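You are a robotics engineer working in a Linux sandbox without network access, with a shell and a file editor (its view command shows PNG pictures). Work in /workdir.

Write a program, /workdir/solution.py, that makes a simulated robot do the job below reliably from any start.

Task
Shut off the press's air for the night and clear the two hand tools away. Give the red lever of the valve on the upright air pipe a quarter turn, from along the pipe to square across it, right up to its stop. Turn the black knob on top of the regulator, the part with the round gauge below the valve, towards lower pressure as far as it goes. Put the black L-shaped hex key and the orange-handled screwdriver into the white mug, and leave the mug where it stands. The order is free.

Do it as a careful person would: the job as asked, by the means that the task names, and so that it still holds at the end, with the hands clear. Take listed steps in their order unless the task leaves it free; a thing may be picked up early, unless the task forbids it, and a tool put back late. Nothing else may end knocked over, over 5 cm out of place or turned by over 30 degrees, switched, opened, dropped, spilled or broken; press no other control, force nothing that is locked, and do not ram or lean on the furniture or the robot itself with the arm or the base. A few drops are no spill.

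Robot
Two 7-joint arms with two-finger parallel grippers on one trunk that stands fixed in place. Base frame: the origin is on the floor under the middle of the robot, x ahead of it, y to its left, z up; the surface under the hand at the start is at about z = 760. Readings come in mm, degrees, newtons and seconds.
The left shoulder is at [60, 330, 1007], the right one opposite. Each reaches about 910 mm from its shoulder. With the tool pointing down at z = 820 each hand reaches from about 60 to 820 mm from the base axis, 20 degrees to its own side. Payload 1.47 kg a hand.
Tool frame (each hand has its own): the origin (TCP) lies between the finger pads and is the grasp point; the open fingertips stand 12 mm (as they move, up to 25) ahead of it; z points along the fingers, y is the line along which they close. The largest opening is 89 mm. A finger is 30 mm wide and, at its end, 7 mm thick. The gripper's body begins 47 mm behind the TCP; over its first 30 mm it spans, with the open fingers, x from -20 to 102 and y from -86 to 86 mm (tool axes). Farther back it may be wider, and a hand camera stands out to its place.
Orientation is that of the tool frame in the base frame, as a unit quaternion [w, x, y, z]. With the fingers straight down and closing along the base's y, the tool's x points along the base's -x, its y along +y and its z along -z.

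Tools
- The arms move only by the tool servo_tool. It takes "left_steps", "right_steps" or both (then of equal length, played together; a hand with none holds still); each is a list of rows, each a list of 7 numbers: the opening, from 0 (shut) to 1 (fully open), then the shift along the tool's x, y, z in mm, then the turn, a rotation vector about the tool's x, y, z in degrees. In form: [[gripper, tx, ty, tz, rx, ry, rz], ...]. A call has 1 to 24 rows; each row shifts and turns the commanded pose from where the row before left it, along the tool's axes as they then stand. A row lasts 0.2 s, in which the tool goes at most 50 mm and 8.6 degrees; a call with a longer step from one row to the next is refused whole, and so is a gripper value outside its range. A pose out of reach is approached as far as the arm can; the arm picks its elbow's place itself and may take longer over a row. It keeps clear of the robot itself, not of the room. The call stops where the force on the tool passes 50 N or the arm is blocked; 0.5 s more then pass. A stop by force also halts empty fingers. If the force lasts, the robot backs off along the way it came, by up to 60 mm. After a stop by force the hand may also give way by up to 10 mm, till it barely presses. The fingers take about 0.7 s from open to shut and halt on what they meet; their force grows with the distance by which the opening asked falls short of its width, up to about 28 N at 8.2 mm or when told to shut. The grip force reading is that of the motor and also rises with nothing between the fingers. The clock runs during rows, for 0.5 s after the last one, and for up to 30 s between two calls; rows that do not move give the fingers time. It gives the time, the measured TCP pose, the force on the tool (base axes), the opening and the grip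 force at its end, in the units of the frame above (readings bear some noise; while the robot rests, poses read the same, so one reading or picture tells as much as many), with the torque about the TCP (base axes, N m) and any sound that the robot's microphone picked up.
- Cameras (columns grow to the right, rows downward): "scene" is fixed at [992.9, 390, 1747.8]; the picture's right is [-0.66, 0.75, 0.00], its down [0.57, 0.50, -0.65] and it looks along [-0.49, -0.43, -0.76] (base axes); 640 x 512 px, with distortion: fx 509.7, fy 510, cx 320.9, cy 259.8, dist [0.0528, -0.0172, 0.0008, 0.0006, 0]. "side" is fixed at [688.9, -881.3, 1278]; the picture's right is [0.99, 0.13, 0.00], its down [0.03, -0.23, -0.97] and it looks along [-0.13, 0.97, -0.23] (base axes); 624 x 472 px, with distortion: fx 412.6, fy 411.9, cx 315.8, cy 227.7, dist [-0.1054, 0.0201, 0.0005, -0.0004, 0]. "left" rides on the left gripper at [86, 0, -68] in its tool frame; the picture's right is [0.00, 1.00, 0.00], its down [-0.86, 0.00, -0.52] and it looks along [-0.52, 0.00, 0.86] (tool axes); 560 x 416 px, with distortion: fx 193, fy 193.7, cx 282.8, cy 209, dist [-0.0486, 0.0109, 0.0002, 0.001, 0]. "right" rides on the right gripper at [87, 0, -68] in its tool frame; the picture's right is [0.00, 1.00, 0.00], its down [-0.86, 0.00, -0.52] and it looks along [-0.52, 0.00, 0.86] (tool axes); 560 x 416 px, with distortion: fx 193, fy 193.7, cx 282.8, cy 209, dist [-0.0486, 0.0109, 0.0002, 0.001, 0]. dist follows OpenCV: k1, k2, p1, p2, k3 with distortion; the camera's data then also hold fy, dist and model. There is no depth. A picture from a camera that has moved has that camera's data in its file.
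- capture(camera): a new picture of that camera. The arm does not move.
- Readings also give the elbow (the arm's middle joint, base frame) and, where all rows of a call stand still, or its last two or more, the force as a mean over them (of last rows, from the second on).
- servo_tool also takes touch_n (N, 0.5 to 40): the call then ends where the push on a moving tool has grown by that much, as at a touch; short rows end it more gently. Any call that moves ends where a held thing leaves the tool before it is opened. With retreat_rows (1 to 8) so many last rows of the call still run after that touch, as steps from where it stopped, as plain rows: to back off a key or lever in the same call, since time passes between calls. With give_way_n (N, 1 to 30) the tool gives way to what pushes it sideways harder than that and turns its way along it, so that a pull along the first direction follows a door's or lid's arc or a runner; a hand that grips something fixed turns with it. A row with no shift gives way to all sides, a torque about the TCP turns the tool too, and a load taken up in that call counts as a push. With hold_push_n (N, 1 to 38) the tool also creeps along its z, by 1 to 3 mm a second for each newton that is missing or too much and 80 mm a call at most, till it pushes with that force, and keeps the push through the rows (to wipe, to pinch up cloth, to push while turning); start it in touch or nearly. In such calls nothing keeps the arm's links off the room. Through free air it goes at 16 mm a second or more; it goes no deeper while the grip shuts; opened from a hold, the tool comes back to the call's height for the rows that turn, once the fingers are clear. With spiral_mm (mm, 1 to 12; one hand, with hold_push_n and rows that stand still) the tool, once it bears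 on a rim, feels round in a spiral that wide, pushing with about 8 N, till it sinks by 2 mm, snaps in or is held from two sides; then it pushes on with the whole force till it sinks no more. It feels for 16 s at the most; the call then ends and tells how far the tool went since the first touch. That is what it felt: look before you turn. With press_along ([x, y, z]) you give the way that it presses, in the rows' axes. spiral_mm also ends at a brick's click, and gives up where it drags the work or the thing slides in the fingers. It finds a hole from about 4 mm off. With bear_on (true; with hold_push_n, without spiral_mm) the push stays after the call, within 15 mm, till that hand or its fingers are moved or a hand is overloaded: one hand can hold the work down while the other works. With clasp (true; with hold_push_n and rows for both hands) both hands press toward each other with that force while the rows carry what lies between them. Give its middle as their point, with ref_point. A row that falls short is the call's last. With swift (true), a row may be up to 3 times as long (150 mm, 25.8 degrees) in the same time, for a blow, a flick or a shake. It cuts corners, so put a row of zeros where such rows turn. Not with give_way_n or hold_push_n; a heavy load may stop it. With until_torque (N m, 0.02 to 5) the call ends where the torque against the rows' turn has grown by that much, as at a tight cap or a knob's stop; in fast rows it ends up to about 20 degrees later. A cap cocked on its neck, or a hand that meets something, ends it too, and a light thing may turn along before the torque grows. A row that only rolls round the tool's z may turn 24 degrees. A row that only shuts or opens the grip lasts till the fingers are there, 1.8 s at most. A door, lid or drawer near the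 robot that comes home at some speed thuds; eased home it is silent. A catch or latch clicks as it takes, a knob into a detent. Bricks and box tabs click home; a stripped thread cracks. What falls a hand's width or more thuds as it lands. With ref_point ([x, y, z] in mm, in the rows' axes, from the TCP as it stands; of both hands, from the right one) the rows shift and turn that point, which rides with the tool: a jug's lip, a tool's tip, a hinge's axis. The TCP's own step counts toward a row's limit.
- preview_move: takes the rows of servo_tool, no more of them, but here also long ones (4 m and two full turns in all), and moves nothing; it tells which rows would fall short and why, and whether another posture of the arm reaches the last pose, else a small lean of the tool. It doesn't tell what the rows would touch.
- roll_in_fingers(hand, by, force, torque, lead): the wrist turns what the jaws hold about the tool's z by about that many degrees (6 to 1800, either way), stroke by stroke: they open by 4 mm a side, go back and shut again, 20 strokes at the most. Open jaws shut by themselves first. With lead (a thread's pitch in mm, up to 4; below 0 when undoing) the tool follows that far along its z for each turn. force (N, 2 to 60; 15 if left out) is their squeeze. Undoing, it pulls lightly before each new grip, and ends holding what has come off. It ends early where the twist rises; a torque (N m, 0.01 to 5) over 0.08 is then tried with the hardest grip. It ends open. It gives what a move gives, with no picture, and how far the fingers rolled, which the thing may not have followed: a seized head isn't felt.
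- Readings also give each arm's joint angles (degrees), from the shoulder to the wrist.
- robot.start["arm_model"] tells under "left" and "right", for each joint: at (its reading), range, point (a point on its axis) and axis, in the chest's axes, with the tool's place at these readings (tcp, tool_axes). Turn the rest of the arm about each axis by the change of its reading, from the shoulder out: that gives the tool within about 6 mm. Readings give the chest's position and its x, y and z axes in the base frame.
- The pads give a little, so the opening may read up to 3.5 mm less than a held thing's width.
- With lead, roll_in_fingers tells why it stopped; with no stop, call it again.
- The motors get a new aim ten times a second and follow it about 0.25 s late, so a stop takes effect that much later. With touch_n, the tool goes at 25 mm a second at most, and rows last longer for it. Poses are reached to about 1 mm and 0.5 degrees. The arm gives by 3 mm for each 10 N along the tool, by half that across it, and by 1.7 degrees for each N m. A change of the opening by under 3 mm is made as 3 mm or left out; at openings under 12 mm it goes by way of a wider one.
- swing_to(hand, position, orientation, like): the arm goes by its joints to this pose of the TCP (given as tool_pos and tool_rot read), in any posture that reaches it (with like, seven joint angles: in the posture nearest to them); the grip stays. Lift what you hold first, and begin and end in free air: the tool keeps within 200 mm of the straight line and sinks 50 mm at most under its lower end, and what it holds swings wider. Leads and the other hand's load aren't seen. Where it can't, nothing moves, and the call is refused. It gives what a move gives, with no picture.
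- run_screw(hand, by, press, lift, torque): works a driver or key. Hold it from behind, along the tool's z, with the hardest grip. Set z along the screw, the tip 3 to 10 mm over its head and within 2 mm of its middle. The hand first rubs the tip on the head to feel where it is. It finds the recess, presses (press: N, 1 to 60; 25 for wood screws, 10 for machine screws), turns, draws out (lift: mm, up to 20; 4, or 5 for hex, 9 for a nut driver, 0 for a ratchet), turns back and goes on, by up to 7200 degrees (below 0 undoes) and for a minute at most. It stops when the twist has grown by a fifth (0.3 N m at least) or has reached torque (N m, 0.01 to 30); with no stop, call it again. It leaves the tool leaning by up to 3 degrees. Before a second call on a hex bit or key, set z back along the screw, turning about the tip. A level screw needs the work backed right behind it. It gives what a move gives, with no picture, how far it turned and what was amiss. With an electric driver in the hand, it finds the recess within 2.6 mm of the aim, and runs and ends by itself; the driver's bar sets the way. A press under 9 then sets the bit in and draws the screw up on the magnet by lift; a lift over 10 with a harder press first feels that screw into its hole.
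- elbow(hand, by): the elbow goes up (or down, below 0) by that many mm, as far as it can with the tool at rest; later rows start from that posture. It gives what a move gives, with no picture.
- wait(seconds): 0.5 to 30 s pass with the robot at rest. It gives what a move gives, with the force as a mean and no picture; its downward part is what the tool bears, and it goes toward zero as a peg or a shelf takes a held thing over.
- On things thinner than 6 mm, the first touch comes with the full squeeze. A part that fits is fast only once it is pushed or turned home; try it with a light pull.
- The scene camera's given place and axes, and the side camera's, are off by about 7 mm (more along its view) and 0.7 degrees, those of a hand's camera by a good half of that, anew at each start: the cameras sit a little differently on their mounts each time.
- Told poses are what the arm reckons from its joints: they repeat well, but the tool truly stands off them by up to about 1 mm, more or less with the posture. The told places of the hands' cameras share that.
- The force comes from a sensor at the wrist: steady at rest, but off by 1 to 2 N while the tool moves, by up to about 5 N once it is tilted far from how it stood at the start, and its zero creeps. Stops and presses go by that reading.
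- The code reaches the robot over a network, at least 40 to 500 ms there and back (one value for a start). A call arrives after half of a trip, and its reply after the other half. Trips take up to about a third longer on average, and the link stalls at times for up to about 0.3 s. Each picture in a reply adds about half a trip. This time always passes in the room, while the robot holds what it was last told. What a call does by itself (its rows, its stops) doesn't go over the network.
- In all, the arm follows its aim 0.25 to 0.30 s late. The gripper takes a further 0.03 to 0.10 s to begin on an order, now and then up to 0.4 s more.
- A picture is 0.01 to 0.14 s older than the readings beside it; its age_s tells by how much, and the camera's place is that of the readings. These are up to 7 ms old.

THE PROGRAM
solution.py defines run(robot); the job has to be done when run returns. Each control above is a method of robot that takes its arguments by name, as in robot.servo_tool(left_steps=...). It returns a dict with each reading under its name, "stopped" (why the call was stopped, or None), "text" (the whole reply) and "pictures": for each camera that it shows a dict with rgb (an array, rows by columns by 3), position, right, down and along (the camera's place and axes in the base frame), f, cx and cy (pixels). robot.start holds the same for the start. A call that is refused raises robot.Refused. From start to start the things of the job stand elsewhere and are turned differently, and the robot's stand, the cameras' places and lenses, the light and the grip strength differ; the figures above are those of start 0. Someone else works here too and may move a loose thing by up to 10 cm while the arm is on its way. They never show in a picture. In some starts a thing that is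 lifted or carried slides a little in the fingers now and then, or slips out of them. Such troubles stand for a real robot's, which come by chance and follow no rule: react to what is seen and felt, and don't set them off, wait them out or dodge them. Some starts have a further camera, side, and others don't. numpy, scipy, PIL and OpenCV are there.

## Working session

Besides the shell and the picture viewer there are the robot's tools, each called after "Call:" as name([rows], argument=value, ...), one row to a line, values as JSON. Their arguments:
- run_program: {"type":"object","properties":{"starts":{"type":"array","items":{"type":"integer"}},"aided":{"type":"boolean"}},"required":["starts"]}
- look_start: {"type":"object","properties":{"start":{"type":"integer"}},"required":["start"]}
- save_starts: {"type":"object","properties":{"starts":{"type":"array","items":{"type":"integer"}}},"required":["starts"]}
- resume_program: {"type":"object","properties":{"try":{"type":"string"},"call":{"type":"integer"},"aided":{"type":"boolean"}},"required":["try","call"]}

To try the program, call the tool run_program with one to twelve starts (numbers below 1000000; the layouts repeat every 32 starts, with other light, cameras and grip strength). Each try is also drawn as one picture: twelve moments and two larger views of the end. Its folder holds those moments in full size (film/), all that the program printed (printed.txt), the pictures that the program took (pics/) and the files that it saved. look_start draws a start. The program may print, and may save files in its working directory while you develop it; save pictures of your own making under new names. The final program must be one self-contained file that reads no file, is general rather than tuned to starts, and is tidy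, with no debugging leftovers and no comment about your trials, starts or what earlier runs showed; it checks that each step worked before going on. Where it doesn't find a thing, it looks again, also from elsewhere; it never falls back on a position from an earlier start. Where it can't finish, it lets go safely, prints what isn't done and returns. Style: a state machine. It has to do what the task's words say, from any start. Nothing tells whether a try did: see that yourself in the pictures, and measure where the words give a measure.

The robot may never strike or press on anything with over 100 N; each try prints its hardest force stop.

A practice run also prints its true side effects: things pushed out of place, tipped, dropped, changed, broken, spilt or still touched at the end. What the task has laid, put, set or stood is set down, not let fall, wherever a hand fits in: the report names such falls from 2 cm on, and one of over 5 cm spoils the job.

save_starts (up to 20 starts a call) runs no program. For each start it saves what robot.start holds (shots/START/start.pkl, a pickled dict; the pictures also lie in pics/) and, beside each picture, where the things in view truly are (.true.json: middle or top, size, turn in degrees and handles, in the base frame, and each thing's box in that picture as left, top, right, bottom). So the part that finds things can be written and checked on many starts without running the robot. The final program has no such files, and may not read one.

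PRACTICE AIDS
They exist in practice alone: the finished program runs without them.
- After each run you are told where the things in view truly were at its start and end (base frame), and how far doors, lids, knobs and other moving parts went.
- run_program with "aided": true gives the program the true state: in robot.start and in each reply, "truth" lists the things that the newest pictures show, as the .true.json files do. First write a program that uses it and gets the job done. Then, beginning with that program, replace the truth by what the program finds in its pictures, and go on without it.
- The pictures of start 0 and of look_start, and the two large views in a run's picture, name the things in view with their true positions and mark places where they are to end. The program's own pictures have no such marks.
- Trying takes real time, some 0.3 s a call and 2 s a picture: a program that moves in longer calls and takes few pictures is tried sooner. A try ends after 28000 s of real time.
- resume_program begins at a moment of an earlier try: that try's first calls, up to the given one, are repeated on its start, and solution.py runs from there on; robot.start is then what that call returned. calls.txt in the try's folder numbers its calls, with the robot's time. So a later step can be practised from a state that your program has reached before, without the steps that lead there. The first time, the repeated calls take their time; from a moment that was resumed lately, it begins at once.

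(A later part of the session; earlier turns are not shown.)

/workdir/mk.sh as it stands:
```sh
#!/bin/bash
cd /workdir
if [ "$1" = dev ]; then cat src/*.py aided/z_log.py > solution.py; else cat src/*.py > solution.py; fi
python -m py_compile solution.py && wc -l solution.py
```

Call:
resume_program(try="051_start2071", call=136, aided=true)

```text
start 2071: the program ran to its end; ended at 396 s after 69 calls; force stops 0; side effects: none; picture: runs/053_start2071/film.png
truly, at the start (base frame, mm): red air valve middle [821.0, 50.0, 1179.0], turned to 0.0 degrees (shut 90.0, open 0.0); pressure knob middle [850.0, -45.0, 971.0], turned to 200.0 degrees (shut 0.0, open 320.0); hex key middle [661.0, 161.0, 762.0], turned -117.0 degrees; mug middle [381.0, 12.0, 807.0], turned -153.0 degrees; cross screwdriver middle [748.0, -88.0, 775.0], turned -151.0 degrees
truly, at the end (base frame, mm): red air valve middle [821.0, 104.0, 1125.0], turned to 90.0 degrees (shut 90.0, open 0.0); pressure knob middle [850.0, -45.0, 971.0], turned to -0.0 degrees (shut 0.0, open 320.0); hex key middle [408.0, 0.0, 814.0], turned 117.0 degrees; mug middle [381.0, 12.0, 807.0], turned -153.0 degrees; cross screwdriver middle [391.0, 43.0, 865.0], turned 90.0 degrees
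truly, parts that move: red air valve turns from 90 (shut) to 0 (open) degrees: 0 at the start, 0 to 90 on the way, 90 at the end; pressure knob turns from 0 (shut) to 320 (open) degrees: 200 at the start, -0 to 200 on the way, -0 at the end
```

```bash
cd /workdir && ./mk.sh && grep -v "^     #" runs/053_start2071/printed.txt | cut -c1-170 | head -70
```

```text
1875 solution.py
        true hex key [663.0, -132.0, 769.0] 131.0 8
        true mug [381.0, 12.0, 807.0] -153.0 0
        true cross screwdriver [748.0, -88.0, 775.0] -150.0 1
#0 t=247 cpu=0 SURVEY 
   picture 01 right
   camera_offset [[9.33, -0.95, -6.91]]
   find mug 0.72 [398.  20.   0.]
   noted mug [ 398.4   19.7 -150.    -0. ] err [ 0.9 -0.7  3.   0. ]
   picture 02 right
   camera_offset [[8.96, -1.17, -5.82]]
   find mug 0.90 [398.  19.   0.]
   noted mug [ 398.1   18.6 -153.    -0. ] err [ 0.6 -1.8 -0.   0. ]
   orange_in_mug [0.0]
   streak_in_mug [202, 0.10000000149011612]
   find screwdriver 0.34 [ 692. -143.  150.]
   find screwdriver 0.74 [752. -90.  30.]
   noted screwdriver [752.3 -90.5  30.2  -4.2] err [ 4.3 -2.5  0.2  0. ]
   find hex key 0.58 [ 679. -120.  137.]
   find hex key 0.65 [ 678. -123.  134.]
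   noted hex key [ 677.  -124.6  130.7    8.6] err [ 2.5 -2.6 -0.3  0.1]
#5 t=252 cpu=3 CHOOSE 
#5 t=252 cpu=8 APPROACH hex key stow hex key right n6 cost 5.9
   picture 03 right
   camera_offset [[9.5, -0.98, -6.78]]
   find screwdriver 0.92 [749. -88.  30.]
   noted screwdriver [749.2 -87.7  29.8  -4.2] err [ 1.2  0.3 -0.2  0. ]
   find hex key 0.53 [ 675. -122.  131.]
   noted hex key [ 675.1 -122.4  130.8    9. ] err [ 0.6 -0.4 -0.2  0.5]
#14 t=272 cpu=10 STOW hex key stow hex key right n6 cost 4.4
        true hex key [664.0, -130.0, 890.0] 128.0 8
        true hex key [404.0, 7.0, 925.0] 128.0 77
   picture 04 scene
   bared_bench [0.0]
        true hex key [405.0, 6.0, 828.0] 128.0 76
        true hex key [408.0, 9.0, 815.0] 143.0 85
   picture 05 left
   camera_offset [[-0.77, -3.25, -0.82]]
   find mug 0.95 [396.  19.   0.]
   noted mug [ 396.4   19.4 -153.    -0. ] err [-1.1 -1.  -0.   0. ]
   orange_in_mug [0.0]
   streak_in_mug [338, 0.7200000286102295]
#30 t=303 cpu=10 CHOOSE 
#30 t=303 cpu=19 APPROACH screwdriver fetch screwdriver right n7 cost 3.0
   picture 06 right
   camera_offset [[9.51, -1.06, -6.7]]
   find screwdriver 0.93 [748. -89.  30.]
   noted screwdriver [748.4 -88.7  29.7  -4.2] err [ 0.4 -0.7 -0.3  0. ]
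#36 t=323 cpu=22 FETCH screwdriver fetch screwdriver right n7 cost 2.4
        true cross screwdriver [572.0, -126.0, 775.0] -150.0 7
   picture 07 right
   find screwdriver 0.67 [ 575. -128.   29.]
   noted screwdriver [ 574.9 -127.8   28.7   -4.2] err [ 0.9 -0.8 -0.3  0. ]
#47 t=343 cpu=22 CHOOSE 
#47 t=343 cpu=31 APPROACH screwdriver stow screwdriver right n6 cost 4.8
   picture 08 right
   find screwdriver 0.72 [ 575. -128.   29.]
   noted screwdriver [ 574.5 -127.7   28.7   -4.2] err [ 0.5 -0.7 -0.3  0. ]
#49 t=354 cpu=33 STOW screwdriver stow screwdriver right n6 cost 4.5
        true cross screwdriver [575.0, -128.0, 896.0] -151.0 0
        true cross screwdriver [394.0, 24.0, 971.0] 141.0 81
        true cross screwdriver [382.0, 37.0, 979.0] 106.0 85
   picture 09 scene
   bared_bench [0.01]
        true cross screwdriver [384.0, 21.0, 882.0] 105.0 85
        true hex key [408.0, 0.0, 814.0] 117.0 84
        true cross screwdriver [391.0, 43.0, 865.0] 90.0 69
   way out [  9. -53.  59.]
   picture 10 left
   camera_offset [[-0.74, -3.29, -0.92]]
   find mug 0.80 [396.  20.   0.]
```

Call:
run_program(starts=[2081,2082,2083,2084,2085,2086,2087,2088,2089,2090,2091,2092])

```text
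start 2081: the program ran to its end; ended at 337 s after 200 calls; force stops 0; side effects: none; picture: runs/054_start2081/film.png
truly, at the start (base frame, mm): red air valve middle [821.0, 50.0, 1179.0], turned to 0.0 degrees (shut 90.0, open 0.0); pressure knob middle [850.0, -45.0, 971.0], turned to 200.0 degrees (shut 0.0, open 320.0); hex key middle [553.0, 134.0, 762.0], turned 70.0 degrees; mug middle [379.0, -103.0, 807.0], turned -153.0 degrees; cross screwdriver middle [676.0, -200.0, 775.0], turned -40.0 degrees
truly, at the end (base frame, mm): red air valve middle [821.0, 104.0, 1125.0], turned to 90.0 degrees (shut 90.0, open 0.0); pressure knob middle [850.0, -45.0, 971.0], turned to -0.0 degrees (shut 0.0, open 320.0); hex key middle [402.0, -112.0, 814.0], turned 117.0 degrees; mug middle [379.0, -103.0, 807.0], turned -153.0 degrees; cross screwdriver middle [391.0, -118.0, 867.0], turned -84.0 degrees
truly, parts that move: red air valve turns from 90 (shut) to 0 (open) degrees: 0 at the start, 0 to 90 on the way, 90 at the end; pressure knob turns from 0 (shut) to 320 (open) degrees: 200 at the start, -0 to 200 on the way, -0 at the end; gauge needle turns from 0 (shut) to 270 (open) degrees: 135 at the start, 1.1 to 135 on the way, 1.1 at the end
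Setback in 'prop': the hex key slipped out of the fingers.
Done.

start 2082: the program ran to its end; ended at 467 s after 246 calls; force stops 0; side effects: none; picture: runs/054_start2082/film.png
truly, at the start (base frame, mm): red air valve middle [871.0, 200.0, 1179.0], turned to 0.0 degrees (shut 90.0, open 0.0); pressure knob middle [900.0, 105.0, 971.0], turned to 200.0 degrees (shut 0.0, open 320.0); hex key middle [808.0, 79.0, 762.0], turned -82.0 degrees; mug middle [353.0, 142.0, 807.0], turned -61.0 degrees; cross screwdriver middle [669.0, 43.0, 775.0], turned 17.0 degrees
truly, at the end (base frame, mm): red air valve middle [871.0, 254.0, 1125.0], turned to 90.0 degrees (shut 90.0, open 0.0); pressure knob middle [900.0, 105.0, 971.0], turned to -0.0 degrees (shut 0.0, open 320.0); hex key middle [368.0, 145.0, 814.0], turned 163.0 degrees; mug middle [353.0, 142.0, 807.0], turned -61.0 degrees; cross screwdriver middle [325.0, 178.0, 860.0], turned 121.0 degrees
truly, parts that move: red air valve turns from 90 (shut) to 0 (open) degrees: 0 at the start, 0 to 90 on the way, 90 at the end; pressure knob turns from 0 (shut) to 320 (open) degrees: 200 at the start, -0 to 200 on the way, -0 at the end; gauge needle turns from 0 (shut) to 270 (open) degrees: 135 at the start, 1.1 to 135 on the way, 1.1 at the end
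Setback in 'prop': the hex key slipped out of the fingers.
Setback in 'stow': the screwdriver slipped out of the fingers.
Setback in 'stow': the screwdriver slipped out of the fingers.
Done.

start 2083: the program ran to its end; ended at 291 s after 170 calls; force stops 0; side effects: none; picture: runs/054_start2083/film.png
truly, at the start (base frame, mm): red air valve middle [821.0, 50.0, 1179.0], turned to 0.0 degrees (shut 90.0, open 0.0); pressure knob middle [850.0, -45.0, 971.0], turned to 200.0 degrees (shut 0.0, open 320.0); hex key middle [652.0, 10.0, 762.0], turned -175.0 degrees; mug middle [448.0, 3.0, 807.0], turned 45.0 degrees; cross screwdriver middle [436.0, -329.0, 775.0], turned -87.0 degrees
truly, at the end (base frame, mm): red air valve middle [821.0, 104.0, 1125.0], turned to 90.0 degrees (shut 90.0, open 0.0); pressure knob middle [850.0, -45.0, 971.0], turned to -0.0 degrees (shut 0.0, open 320.0); hex key middle [449.0, -29.0, 813.0], turned 160.0 degrees; mug middle [448.0, 3.0, 807.0], turned 45.0 degrees; cross screwdriver middle [450.0, -24.0, 867.0], turned -34.0 degrees
truly, parts that move: red air valve turns from 90 (shut) to 0 (open) degrees: 0 at the start, 0 to 90 on the way, 90 at the end; pressure knob turns from 0 (shut) to 320 (open) degrees: 200 at the start, 0 to 200 on the way, -0 at the end; gauge needle turns from 0 (shut) to 270 (open) degrees: 135 at the start, 1.1 to 135 on the way, 1.1 at the end
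Done.

start 2084: the program ran to its end; ended at 326 s after 171 calls; force stops 0; side effects: none; picture: runs/054_start2084/film.png
truly, at the start (base frame, mm): red air valve middle [821.0, 50.0, 1179.0], turned to 0.0 degrees (shut 90.0, open 0.0); pressure knob middle [850.0, -45.0, 971.0], turned to 200.0 degrees (shut 0.0, open 320.0); hex key middle [543.0, -243.0, 762.0], turned -93.0 degrees; mug middle [324.0, -34.0, 807.0], turned 96.0 degrees; cross screwdriver middle [365.0, -251.0, 775.0], turned 54.0 degrees
truly, at the end (base frame, mm): red air valve middle [821.0, 104.0, 1125.0], turned to 90.0 degrees (shut 90.0, open 0.0); pressure knob middle [850.0, -45.0, 971.0], turned to -0.0 degrees (shut 0.0, open 320.0); hex key middle [306.0, -49.0, 814.0], turned 21.0 degrees; mug middle [324.0, -34.0, 807.0], turned 96.0 degrees; cross screwdriver middle [339.0, -51.0, 868.0], turned -63.0 degrees
truly, parts that move: red air valve turns from 90 (shut) to 0 (open) degrees: 0 at the start, 0 to 90 on the way, 90 at the end; pressure knob turns from 0 (shut) to 320 (open) degrees: 200 at the start, -0 to 200 on the way, -0 at the end; gauge needle turns from 0 (shut) to 270 (open) degrees: 135 at the start, 1.1 to 135 on the way, 1.1 at the end
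Done.

start 2085: the program ran to its end; ended at 345 s after 203 calls; force stops 0; side effects: none; picture: runs/054_start2085/film.png
truly, at the start (base frame, mm): red air valve middle [821.0, 50.0, 1179.0], turned to 0.0 degrees (shut 90.0, open 0.0); pressure knob middle [850.0, -45.0, 971.0], turned to 200.0 degrees (shut 0.0, open 320.0); hex key middle [630.0, -200.0, 762.0], turned 53.0 degrees; mug middle [353.0, -268.0, 807.0], turned -142.0 degrees; cross screwdriver middle [543.0, -183.0, 775.0], turned -94.0 degrees
truly, at the end (base frame, mm): red air valve middle [821.0, 104.0, 1125.0], turned to 90.0 degrees (shut 90.0, open 0.0); pressure knob middle [850.0, -45.0, 971.0], turned to -0.0 degrees (shut 0.0, open 320.0); hex key middle [372.0, -255.0, 806.0], turned -109.0 degrees; mug middle [353.0, -268.0, 807.0], turned -142.0 degrees; cross screwdriver middle [380.0, -237.0, 864.0], turned 74.0 degrees
truly, parts that move: red air valve turns from 90 (shut) to 0 (open) degrees: 0 at the start, 0 to 90 on the way, 90 at the end; pressure knob turns from 0 (shut) to 320 (open) degrees: 200 at the start, -0 to 200 on the way, -0 at the end; gauge needle turns from 0 (shut) to 270 (open) degrees: 1.1 at the start, 1.1 to 1.1 on the way, 1.1 at the end
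Setback in 'prop': the hex key slipped out of the fingers.
Setback in 'prop': the hex key slipped out of the fingers.
Done.

start 2086: the program ran to its end; ended at 338 s after 174 calls; force stops 0; side effects: none; picture: runs/054_start2086/film.png
truly, at the start (base frame, mm): red air valve middle [871.0, -100.0, 1179.0], turned to 0.0 degrees (shut 90.0, open 0.0); pressure knob middle [900.0, -195.0, 971.0], turned to 200.0 degrees (shut 0.0, open 320.0); hex key middle [683.0, -63.0, 762.0], turned 157.0 degrees; mug middle [422.0, -22.0, 807.0], turned 100.0 degrees; cross screwdriver middle [607.0, -231.0, 775.0], turned -149.0 degrees
truly, at the end (base frame, mm): red air valve middle [871.0, -46.0, 1125.0], turned to 90.0 degrees (shut 90.0, open 0.0); pressure knob middle [900.0, -195.0, 971.0], turned to 0.0 degrees (shut 0.0, open 320.0); hex key middle [436.0, -64.0, 813.0], turned 143.0 degrees; mug middle [422.0, -22.0, 807.0], turned 100.0 degrees; cross screwdriver middle [424.0, -17.0, 865.0], turned 80.0 degrees
truly, parts that move: red air valve turns from 90 (shut) to 0 (open) degrees: 0 at the start, 0 to 90 on the way, 90 at the end; pressure knob turns from 0 (shut) to 320 (open) degrees: 200 at the start, -0 to 200 on the way, 0 at the end; gauge needle turns from 0 (shut) to 270 (open) degrees: 135 at the start, 1.1 to 135 on the way, 1.1 at the end
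Setback in 'prop': the fingers did not close on the hex key.
Done.

start 2087: the program ran to its end; ended at 375 s after 184 calls; force stops 0; side effects: none; picture: runs/054_start2087/film.png
truly, at the start (base frame, mm): red air valve middle [821.0, 50.0, 1179.0], turned to 0.0 degrees (shut 90.0, open 0.0); pressure knob middle [850.0, -45.0, 971.0], turned to 200.0 degrees (shut 0.0, open 320.0); hex key middle [638.0, 146.0, 762.0], turned -84.0 degrees; mug middle [355.0, 69.0, 807.0], turned -99.0 degrees; cross screwdriver middle [554.0, -146.0, 775.0], turned 37.0 degrees
truly, at the end (base frame, mm): red air valve middle [821.0, 104.0, 1125.0], turned to 90.0 degrees (shut 90.0, open 0.0); pressure knob middle [850.0, -45.0, 971.0], turned to 0.0 degrees (shut 0.0, open 320.0); hex key middle [367.0, 104.0, 813.0], turned -110.0 degrees; mug middle [356.0, 70.0, 807.0], turned -97.0 degrees; cross screwdriver middle [335.0, 96.0, 863.0], turned 154.0 degrees
truly, parts that move: red air valve turns from 90 (shut) to 0 (open) degrees: 0 at the start, 0 to 90 on the way, 90 at the end; pressure knob turns from 0 (shut) to 320 (open) degrees: 200 at the start, -0 to 200 on the way, 0 at the end; gauge needle turns from 0 (shut) to 270 (open) degrees: 1.1 at the start, 1.1 to 1.1 on the way, 1.1 at the end
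Done.

start 2088: the program ran to its end; ended at 333 s after 171 calls; force stops 0; side effects: none; picture: runs/054_start2088/film.png
truly, at the start (base frame, mm): red air valve middle [871.0, 200.0, 1179.0], turned to 0.0 degrees (shut 90.0, open 0.0); pressure knob middle [900.0, 105.0, 971.0], turned to 200.0 degrees (shut 0.0, open 320.0); hex key middle [599.0, 146.0, 762.0], turned -106.0 degrees; mug middle [336.0, 241.0, 807.0], turned 85.0 degrees; cross screwdriver middle [480.0, -130.0, 775.0], turned 41.0 degrees
truly, at the end (base frame, mm): red air valve middle [871.0, 254.0, 1125.0], turned to 90.0 degrees (shut 90.0, open 0.0); pressure knob middle [900.0, 105.0, 971.0], turned to -0.0 degrees (shut 0.0, open 320.0); hex key middle [341.0, 244.0, 814.0], turned -75.0 degrees; mug middle [336.0, 241.0, 807.0], turned 85.0 degrees; cross screwdriver middle [328.0, 239.0, 867.0], turned 111.0 degrees
truly, parts that move: red air valve turns from 90 (shut) to 0 (open) degrees: 0 at the start, 0 to 90 on the way, 90 at the end; pressure knob turns from 0 (shut) to 320 (open) degrees: 200 at the start, -0 to 200 on the way, -0 at the end; gauge needle turns from 0 (shut) to 270 (open) degrees: 135 at the start, 1.1 to 135 on the way, 1.1 at the end
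Done.

start 2089: the program ran to its end; ended at 302 s after 178 calls; force stops 0; side effects: none; picture: runs/054_start2089/film.png
truly, at the start (base frame, mm): red air valve middle [821.0, 50.0, 1179.0], turned to 0.0 degrees (shut 90.0, open 0.0); pressure knob middle [850.0, -45.0, 971.0], turned to 200.0 degrees (shut 0.0, open 320.0); hex key middle [505.0, -280.0, 762.0], turned -51.0 degrees; mug middle [301.0, -140.0, 807.0], turned -96.0 degrees; cross screwdriver middle [405.0, -403.0, 775.0], turned 91.0 degrees
truly, at the end (base frame, mm): red air valve middle [821.0, 104.0, 1125.0], turned to 90.0 degrees (shut 90.0, open 0.0); pressure knob middle [850.0, -45.0, 971.0], turned to 0.0 degrees (shut 0.0, open 320.0); hex key middle [290.0, -114.0, 814.0], turned -10.0 degrees; mug middle [301.0, -140.0, 807.0], turned -96.0 degrees; cross screwdriver middle [278.0, -116.0, 858.0], turned 169.0 degrees
truly, parts that move: red air valve turns from 90 (shut) to 0 (open) degrees: 0 at the start, 0 to 90 on the way, 90 at the end; pressure knob turns from 0 (shut) to 320 (open) degrees: 200 at the start, -0 to 200 on the way, 0 at the end; gauge needle turns from 0 (shut) to 270 (open) degrees: 1.1 at the start, 1.1 to 1.1 on the way, 1.1 at the end
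Done.

start 2090: the program ran to its end; ended at 305 s after 169 calls; force stops 0; side effects: none; picture: runs/054_start2090/film.png
truly, at the start (base frame, mm): red air valve middle [757.0, 474.0, 1179.0], turned to 0.0 degrees (shut 90.0, open 0.0); pressure knob middle [845.0, 428.0, 971.0], turned to 200.0 degrees (shut 0.0, open 320.0); hex key middle [647.0, 149.0, 762.0], turned 115.0 degrees; mug middle [316.0, 147.0, 807.0], turned -103.0 degrees; cross screwdriver middle [470.0, 186.0, 775.0], turned -53.0 degrees
truly, at the end (base frame, mm): red air valve middle [719.0, 513.0, 1125.0], turned to 90.0 degrees (shut 90.0, open 0.0); pressure knob middle [845.0, 428.0, 971.0], turned to -0.0 degrees (shut 0.0, open 320.0); hex key middle [305.0, 152.0, 814.0], turned 76.0 degrees; mug middle [316.0, 147.0, 807.0], turned -103.0 degrees; cross screwdriver middle [303.0, 148.0, 861.0], turned -131.0 degrees
truly, parts that move: red air valve turns from 90 (shut) to 0 (open) degrees: 0 at the start, 0 to 90 on the way, 90 at the end; pressure knob turns from 0 (shut) to 320 (open) degrees: 200 at the start, -0 to 200.1 on the way, -0 at the end; gauge needle turns from 0 (shut) to 270 (open) degrees: 1.1 at the start, 1.1 to 1.1 on the way, 1.1 at the end
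Done.

start 2091: the program ran to its end; ended at 335 s after 199 calls; force stops 0; side effects: none; picture: runs/054_start2091/film.png
truly, at the start (base frame, mm): red air valve middle [821.0, 250.0, 1179.0], turned to 0.0 degrees (shut 90.0, open 0.0); pressure knob middle [850.0, 155.0, 971.0], turned to 200.0 degrees (shut 0.0, open 320.0); hex key middle [689.0, -53.0, 762.0], turned -167.0 degrees; mug middle [271.0, 169.0, 807.0], turned -135.0 degrees; cross screwdriver middle [806.0, 12.0, 775.0], turned 105.0 degrees
truly, at the end (base frame, mm): red air valve middle [821.0, 304.0, 1125.0], turned to 90.0 degrees (shut 90.0, open 0.0); pressure knob middle [850.0, 155.0, 971.0], turned to -0.0 degrees (shut 0.0, open 320.0); hex key middle [271.0, 169.0, 815.0], turned 68.0 degrees; mug middle [271.0, 169.0, 807.0], turned -135.0 degrees; cross screwdriver middle [268.0, 165.0, 864.0], turned -126.0 degrees
truly, parts that move: red air valve turns from 90 (shut) to 0 (open) degrees: 0 at the start, 0 to 90 on the way, 90 at the end; pressure knob turns from 0 (shut) to 320 (open) degrees: 200 at the start, -0 to 200 on the way, -0 at the end; gauge needle turns from 0 (shut) to 270 (open) degrees: 135 at the start, 1.1 to 135 on the way, 1.1 at the end
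Done.

start 2092: the program ran to its end; ended at 333 s after 167 calls; force stops 0; side effects: none; picture: runs/054_start2092/film.png
truly, at the start (base frame, mm): red air valve middle [821.0, 250.0, 1179.0], turned to 0.0 degrees (shut 90.0, open 0.0); pressure knob middle [850.0, 155.0, 971.0], turned to 200.0 degrees (shut 0.0, open 320.0); hex key middle [752.0, 36.0, 762.0], turned -174.0 degrees; mug middle [283.0, 291.0, 807.0], turned 164.0 degrees; cross screwdriver middle [449.0, -124.0, 775.0], turned -1.0 degrees
truly, at the end (base frame, mm): red air valve middle [821.0, 304.0, 1125.0], turned to 90.0 degrees (shut 90.0, open 0.0); pressure knob middle [850.0, 155.0, 971.0], turned to 0.0 degrees (shut 0.0, open 320.0); hex key middle [282.0, 294.0, 813.0], turned 4.0 degrees; mug middle [283.0, 291.0, 807.0], turned 164.0 degrees; cross screwdriver middle [317.0, 285.0, 868.0], turned -43.0 degrees
truly, parts that move: red air valve turns from 90 (shut) to 0 (open) degrees: 0 at the start, 0 to 90 on the way, 90 at the end; pressure knob turns from 0 (shut) to 320 (open) degrees: 200 at the start, -0 to 200.1 on the way, 0 at the end; gauge needle turns from 0 (shut) to 270 (open) degrees: 1.1 at the start, 1.1 to 1.1 on the way, 1.1 at the end
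Done.
```

```bash
cd /workdir && cat src/*.py | cmp - solution.py && echo same-as-src && cmp solution.py runs/054_start2092/solution.py && echo same-as-run && ls runs | tail -14
```

```text
same-as-src
same-as-run
051_start2080
053_start2071
054_start2081
054_start2082
054_start2083
054_start2084
054_start2085
054_start2086
054_start2087
054_start2088
054_start2089
054_start2090
054_start2091
054_start2092
```

View /workdir/runs/054_start2082/film.png

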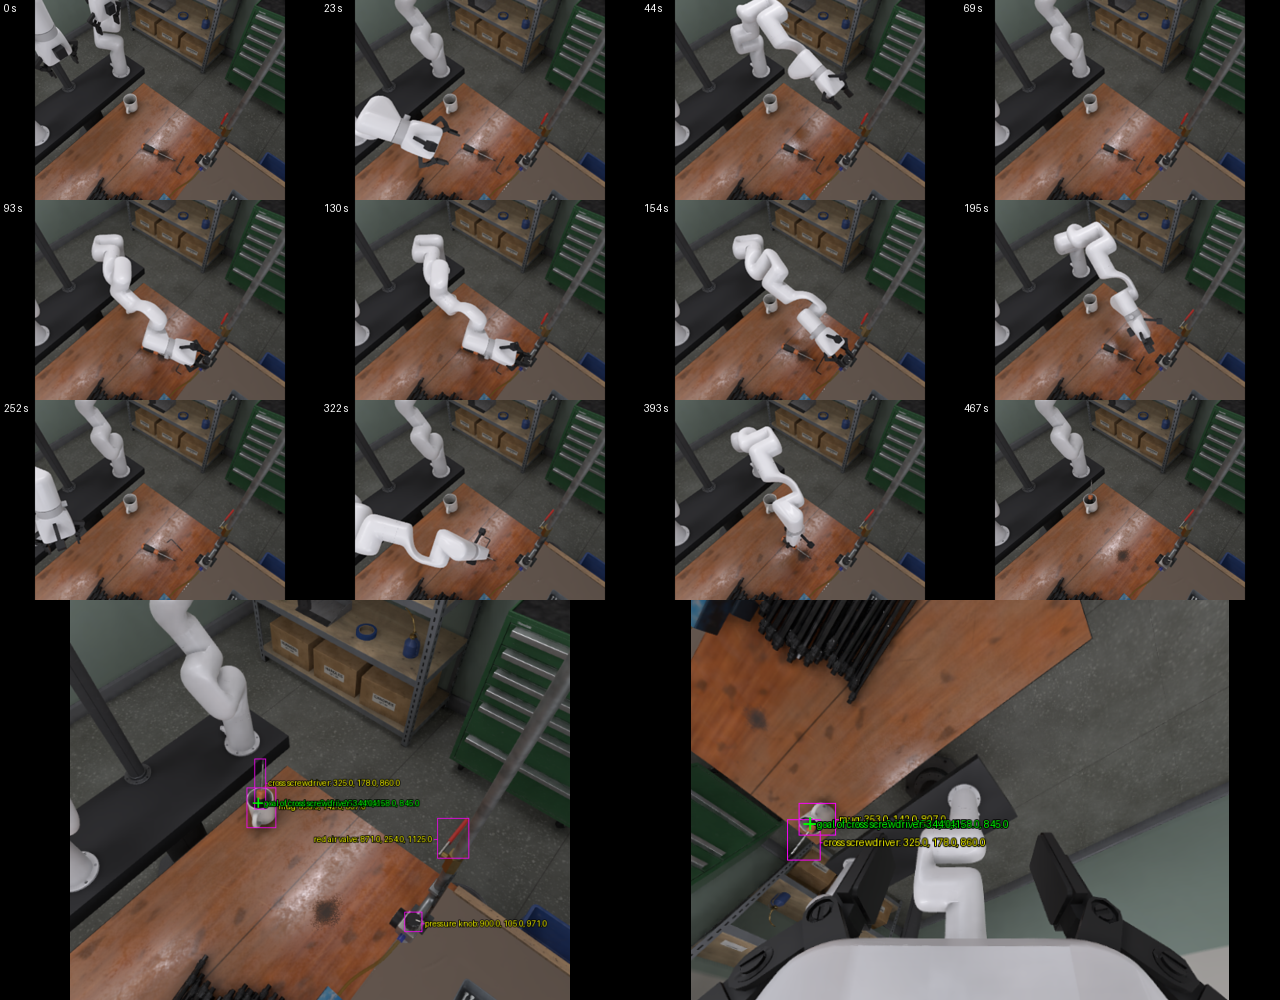

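Call:
run_program(starts=[2093,2094,2095,2096,2097,2098,2099,2100,2101,2102])

```text
start 2093: the program ran to its end; ended at 400 s after 209 calls; force stops 0; side effects: none; picture: runs/055_start2093/film.png
truly, at the start (base frame, mm): red air valve middle [821.0, 50.0, 1179.0], turned to 0.0 degrees (shut 90.0, open 0.0); pressure knob middle [850.0, -45.0, 971.0], turned to 200.0 degrees (shut 0.0, open 320.0); hex key middle [661.0, -28.0, 762.0], turned 156.0 degrees; mug middle [315.0, -184.0, 807.0], turned -108.0 degrees; cross screwdriver middle [499.0, -1.0, 775.0], turned 84.0 degrees
truly, at the end (base frame, mm): red air valve middle [821.0, 104.0, 1125.0], turned to 90.0 degrees (shut 90.0, open 0.0); pressure knob middle [850.0, -45.0, 971.0], turned to -0.0 degrees (shut 0.0, open 320.0); hex key middle [323.0, -164.0, 806.0], turned -162.0 degrees; mug middle [315.0, -184.0, 807.0], turned -108.0 degrees; cross screwdriver middle [302.0, -178.0, 868.0], turned -122.0 degrees
truly, parts that move: red air valve turns from 90 (shut) to 0 (open) degrees: 0 at the start, 0 to 90 on the way, 90 at the end; pressure knob turns from 0 (shut) to 320 (open) degrees: 200 at the start, -0 to 200 on the way, -0 at the end; gauge needle turns from 0 (shut) to 270 (open) degrees: 135 at the start, 1.1 to 135 on the way, 1.1 at the end
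Setback in 'prop': the hex key slipped out of the fingers.
Setback in 'stow': the screwdriver met something on its way into the mug.
Done.

start 2094: the program ran to its end; ended at 322 s after 180 calls; force stops 0; side effects: none; picture: runs/055_start2094/film.png
truly, at the start (base frame, mm): red air valve middle [821.0, 50.0, 1179.0], turned to 0.0 degrees (shut 90.0, open 0.0); pressure knob middle [850.0, -45.0, 971.0], turned to 200.0 degrees (shut 0.0, open 320.0); hex key middle [614.0, -150.0, 762.0], turned 155.0 degrees; mug middle [441.0, 80.0, 807.0], turned -172.0 degrees; cross screwdriver middle [275.0, -130.0, 775.0], turned -57.0 degrees
truly, at the end (base frame, mm): red air valve middle [821.0, 104.0, 1125.0], turned to 90.0 degrees (shut 90.0, open 0.0); pressure knob middle [850.0, -45.0, 971.0], turned to -0.0 degrees (shut 0.0, open 320.0); hex key middle [461.0, 77.0, 814.0], turned 176.0 degrees; mug middle [441.0, 80.0, 807.0], turned -172.0 degrees; cross screwdriver middle [449.0, 60.0, 861.0], turned -115.0 degrees
truly, parts that move: red air valve turns from 90 (shut) to 0 (open) degrees: 0 at the start, 0 to 90 on the way, 90 at the end; pressure knob turns from 0 (shut) to 320 (open) degrees: 200 at the start, -0 to 200 on the way, -0 at the end; gauge needle turns from 0 (shut) to 270 (open) degrees: 135 at the start, 1.1 to 135 on the way, 1.1 at the end
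Done.

start 2095: the program ran to its end; ended at 426 s after 228 calls; force stops 0; side effects: none; picture: runs/055_start2095/film.png
truly, at the start (base frame, mm): red air valve middle [821.0, 100.0, 1179.0], turned to 0.0 degrees (shut 90.0, open 0.0); pressure knob middle [850.0, 5.0, 971.0], turned to 200.0 degrees (shut 0.0, open 320.0); hex key middle [755.0, 48.0, 762.0], turned 132.0 degrees; mug middle [248.0, 25.0, 807.0], turned -90.0 degrees; cross screwdriver middle [478.0, -95.0, 775.0], turned 112.0 degrees
truly, at the end (base frame, mm): red air valve middle [821.0, 154.0, 1125.0], turned to 90.0 degrees (shut 90.0, open 0.0); pressure knob middle [850.0, 5.0, 971.0], turned to 0.2 degrees (shut 0.0, open 320.0); hex key middle [227.0, 48.0, 813.0], turned 0.0 degrees; mug middle [248.0, 25.0, 807.0], turned -90.0 degrees; cross screwdriver middle [227.0, 46.0, 867.0], turned -174.0 degrees
truly, parts that move: red air valve turns from 90 (shut) to 0 (open) degrees: 0 at the start, 0 to 90 on the way, 90 at the end; pressure knob turns from 0 (shut) to 320 (open) degrees: 200 at the start, -0 to 200 on the way, 0.2 at the end; gauge needle turns from 0 (shut) to 270 (open) degrees: 1.1 at the start, 1.1 to 1.1 on the way, 1.1 at the end
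Setback in 'fetch': the hex key slipped out of the fingers.
Setback in 'stow': the hex key slipped out of the fingers.
Setback in 'stow': the screwdriver slipped out of the fingers.
Done.

start 2096: the program ran to its end; ended at 576 s after 296 calls; force stops 0; side effects: none; picture: runs/055_start2096/film.png
truly, at the start (base frame, mm): red air valve middle [821.0, 250.0, 1179.0], turned to 0.0 degrees (shut 90.0, open 0.0); pressure knob middle [850.0, 155.0, 971.0], turned to 200.0 degrees (shut 0.0, open 320.0); hex key middle [681.0, -51.0, 762.0], turned 22.0 degrees; mug middle [335.0, 306.0, 807.0], turned 39.0 degrees; cross screwdriver middle [496.0, 209.0, 775.0], turned 115.0 degrees
truly, at the end (base frame, mm): red air valve middle [821.0, 304.0, 1125.0], turned to 90.0 degrees (shut 90.0, open 0.0); pressure knob middle [850.0, 155.0, 971.0], turned to -0.0 degrees (shut 0.0, open 320.0); hex key middle [313.0, 275.0, 814.0], turned 105.0 degrees; mug middle [335.0, 306.0, 807.0], turned 39.0 degrees; cross screwdriver middle [314.0, 273.0, 865.0], turned -104.0 degrees
truly, parts that move: red air valve turns from 90 (shut) to 0 (open) degrees: 0 at the start, 0 to 90 on the way, 90 at the end; pressure knob turns from 0 (shut) to 320 (open) degrees: 200 at the start, -0 to 200.1 on the way, -0 at the end; gauge needle turns from 0 (shut) to 270 (open) degrees: 1.1 at the start, 1.1 to 1.1 on the way, 1.1 at the end
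Setback in 'fetch': the hex key slipped out of the fingers.
Setback in 'prop': the hex key slipped out of the fingers.
Setback in 'stow': the hex key slipped out of the fingers.
Setback in 'stow': the screwdriver slipped out of the fingers.
Done.

start 2097: the program ran to its end; ended at 411 s after 191 calls; force stops 0; side effects: none; picture: runs/055_start2097/film.png
truly, at the start (base frame, mm): red air valve middle [871.0, 300.0, 1179.0], turned to 0.0 degrees (shut 90.0, open 0.0); pressure knob middle [900.0, 205.0, 971.0], turned to 200.0 degrees (shut 0.0, open 320.0); hex key middle [901.0, 136.0, 762.0], turned -141.0 degrees; mug middle [467.0, 247.0, 807.0], turned 17.0 degrees; cross screwdriver middle [629.0, 216.0, 775.0], turned -53.0 degrees
truly, at the end (base frame, mm): red air valve middle [871.0, 354.0, 1125.0], turned to 90.0 degrees (shut 90.0, open 0.0); pressure knob middle [900.0, 205.0, 971.0], turned to -0.0 degrees (shut 0.0, open 320.0); hex key middle [442.0, 262.0, 813.0], turned -49.0 degrees; mug middle [467.0, 247.0, 807.0], turned 17.0 degrees; cross screwdriver middle [461.0, 242.0, 868.0], turned 77.0 degrees
truly, parts that move: red air valve turns from 90 (shut) to 0 (open) degrees: 0 at the start, 0 to 90 on the way, 90 at the end; pressure knob turns from 0 (shut) to 320 (open) degrees: 200 at the start, -0 to 200.1 on the way, -0 at the end; gauge needle turns from 0 (shut) to 270 (open) degrees: 135 at the start, 1.1 to 135 on the way, 1.1 at the end
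Done.

start 2098: the program ran to its end; ended at 351 s after 180 calls; force stops 0; side effects: none; picture: runs/055_start2098/film.png
truly, at the start (base frame, mm): red air valve middle [871.0, 100.0, 1179.0], turned to 0.0 degrees (shut 90.0, open 0.0); pressure knob middle [900.0, 5.0, 971.0], turned to 200.0 degrees (shut 0.0, open 320.0); hex key middle [768.0, -167.0, 762.0], turned 30.0 degrees; mug middle [323.0, 70.0, 807.0], turned 37.0 degrees; cross screwdriver middle [421.0, -137.0, 775.0], turned 29.0 degrees
truly, at the end (base frame, mm): red air valve middle [871.0, 154.0, 1125.0], turned to 90.0 degrees (shut 90.0, open 0.0); pressure knob middle [900.0, 5.0, 971.0], turned to -0.0 degrees (shut 0.0, open 320.0); hex key middle [291.0, 68.0, 813.0], turned -22.0 degrees; mug middle [323.0, 70.0, 807.0], turned 37.0 degrees; cross screwdriver middle [323.0, 59.0, 868.0], turned -63.0 degrees
truly, parts that move: red air valve turns from 90 (shut) to 0 (open) degrees: 0 at the start, 0 to 90 on the way, 90 at the end; pressure knob turns from 0 (shut) to 320 (open) degrees: 200 at the start, -0 to 200.4 on the way, -0 at the end; gauge needle turns from 0 (shut) to 270 (open) degrees: 135 at the start, 1.1 to 135 on the way, 1.1 at the end
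Done.

start 2099: the program ran to its end; ended at 306 s after 165 calls; force stops 0; side effects: none; picture: runs/055_start2099/film.png
truly, at the start (base frame, mm): red air valve middle [821.0, 50.0, 1179.0], turned to 0.0 degrees (shut 90.0, open 0.0); pressure knob middle [850.0, -45.0, 971.0], turned to 200.0 degrees (shut 0.0, open 320.0); hex key middle [520.0, 87.0, 762.0], turned 126.0 degrees; mug middle [337.0, -12.0, 807.0], turned 92.0 degrees; cross screwdriver middle [348.0, -307.0, 775.0], turned 96.0 degrees
truly, at the end (base frame, mm): red air valve middle [821.0, 104.0, 1125.0], turned to 90.0 degrees (shut 90.0, open 0.0); pressure knob middle [850.0, -45.0, 971.0], turned to 0.0 degrees (shut 0.0, open 320.0); hex key middle [323.0, -36.0, 814.0], turned 15.0 degrees; mug middle [337.0, -12.0, 807.0], turned 92.0 degrees; cross screwdriver middle [315.0, -35.0, 866.0], turned -165.0 degrees
truly, parts that move: red air valve turns from 90 (shut) to 0 (open) degrees: 0 at the start, 0 to 90 on the way, 90 at the end; pressure knob turns from 0 (shut) to 320 (open) degrees: 200 at the start, -0 to 200 on the way, 0 at the end; gauge needle turns from 0 (shut) to 270 (open) degrees: 135 at the start, 1.1 to 135 on the way, 1.1 at the end
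Done.

start 2100: the program ran to its end; ended at 334 s after 195 calls; force stops 0; side effects: none; picture: runs/055_start2100/film.png
truly, at the start (base frame, mm): red air valve middle [821.0, 250.0, 1179.0], turned to 0.0 degrees (shut 90.0, open 0.0); pressure knob middle [850.0, 155.0, 971.0], turned to 200.0 degrees (shut 0.0, open 320.0); hex key middle [370.0, 230.0, 762.0], turned -86.0 degrees; mug middle [405.0, 91.0, 807.0], turned 116.0 degrees; cross screwdriver middle [471.0, -99.0, 775.0], turned 35.0 degrees
truly, at the end (base frame, mm): red air valve middle [821.0, 304.0, 1125.0], turned to 90.0 degrees (shut 90.0, open 0.0); pressure knob middle [850.0, 155.0, 971.0], turned to -0.0 degrees (shut 0.0, open 320.0); hex key middle [396.0, 58.0, 813.0], turned 69.0 degrees; mug middle [405.0, 91.0, 807.0], turned 116.0 degrees; cross screwdriver middle [420.0, 91.0, 868.0], turned 37.0 degrees
truly, parts that move: red air valve turns from 90 (shut) to 0 (open) degrees: 0 at the start, 0 to 90 on the way, 90 at the end; pressure knob turns from 0 (shut) to 320 (open) degrees: 200 at the start, -0 to 200.4 on the way, -0 at the end; gauge needle turns from 0 (shut) to 270 (open) degrees: 135 at the start, 1.1 to 135 on the way, 1.1 at the end
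Done.

start 2101: the program ran to its end; ended at 421 s after 239 calls; force stops 0; side effects: none; picture: runs/055_start2101/film.png
truly, at the start (base frame, mm): red air valve middle [821.0, 50.0, 1179.0], turned to 0.0 degrees (shut 90.0, open 0.0); pressure knob middle [850.0, -45.0, 971.0], turned to 200.0 degrees (shut 0.0, open 320.0); hex key middle [767.0, 31.0, 762.0], turned 48.0 degrees; mug middle [373.0, -91.0, 807.0], turned 40.0 degrees; cross screwdriver middle [531.0, -249.0, 775.0], turned -126.0 degrees
truly, at the end (base frame, mm): red air valve middle [821.0, 104.0, 1125.0], turned to 90.0 degrees (shut 90.0, open 0.0); pressure knob middle [850.0, -45.0, 971.0], turned to -0.0 degrees (shut 0.0, open 320.0); hex key middle [350.0, -84.0, 815.0], turned -41.0 degrees; mug middle [373.0, -91.0, 807.0], turned 40.0 degrees; cross screwdriver middle [352.0, -80.0, 866.0], turned 114.0 degrees
truly, parts that move: red air valve turns from 90 (shut) to 0 (open) degrees: 0 at the start, 0 to 90 on the way, 90 at the end; pressure knob turns from 0 (shut) to 320 (open) degrees: 200 at the start, -0 to 200 on the way, -0 at the end; gauge needle turns from 0 (shut) to 270 (open) degrees: 135 at the start, 1.1 to 135 on the way, 1.1 at the end
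Setback in 'stow': the hex key slipped out of the fingers.
Setback in 'stow': the screwdriver slipped out of the fingers.
Done.

start 2102: the program ran to its end; ended at 412 s after 197 calls; force stops 0; side effects: none; picture: runs/055_start2102/film.png
truly, at the start (base frame, mm): red air valve middle [821.0, 50.0, 1179.0], turned to 0.0 degrees (shut 90.0, open 0.0); pressure knob middle [850.0, -45.0, 971.0], turned to 200.0 degrees (shut 0.0, open 320.0); hex key middle [503.0, 62.0, 762.0], turned -77.0 degrees; mug middle [444.0, -156.0, 807.0], turned -10.0 degrees; cross screwdriver middle [721.0, -166.0, 775.0], turned 51.0 degrees
truly, at the end (base frame, mm): red air valve middle [821.0, 104.0, 1125.0], turned to 90.0 degrees (shut 90.0, open 0.0); pressure knob middle [850.0, -45.0, 971.0], turned to 0.0 degrees (shut 0.0, open 320.0); hex key middle [415.0, -170.0, 814.0], turned 97.0 degrees; mug middle [444.0, -156.0, 807.0], turned -9.0 degrees; cross screwdriver middle [412.0, -135.0, 867.0], turned 147.0 degrees
truly, parts that move: red air valve turns from 90 (shut) to 0 (open) degrees: 0 at the start, 0 to 90 on the way, 90 at the end; pressure knob turns from 0 (shut) to 320 (open) degrees: 200 at the start, -0 to 200 on the way, 0 at the end; gauge needle turns from 0 (shut) to 270 (open) degrees: 135 at the start, 1.1 to 135 on the way, 1.1 at the end
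Done.
```

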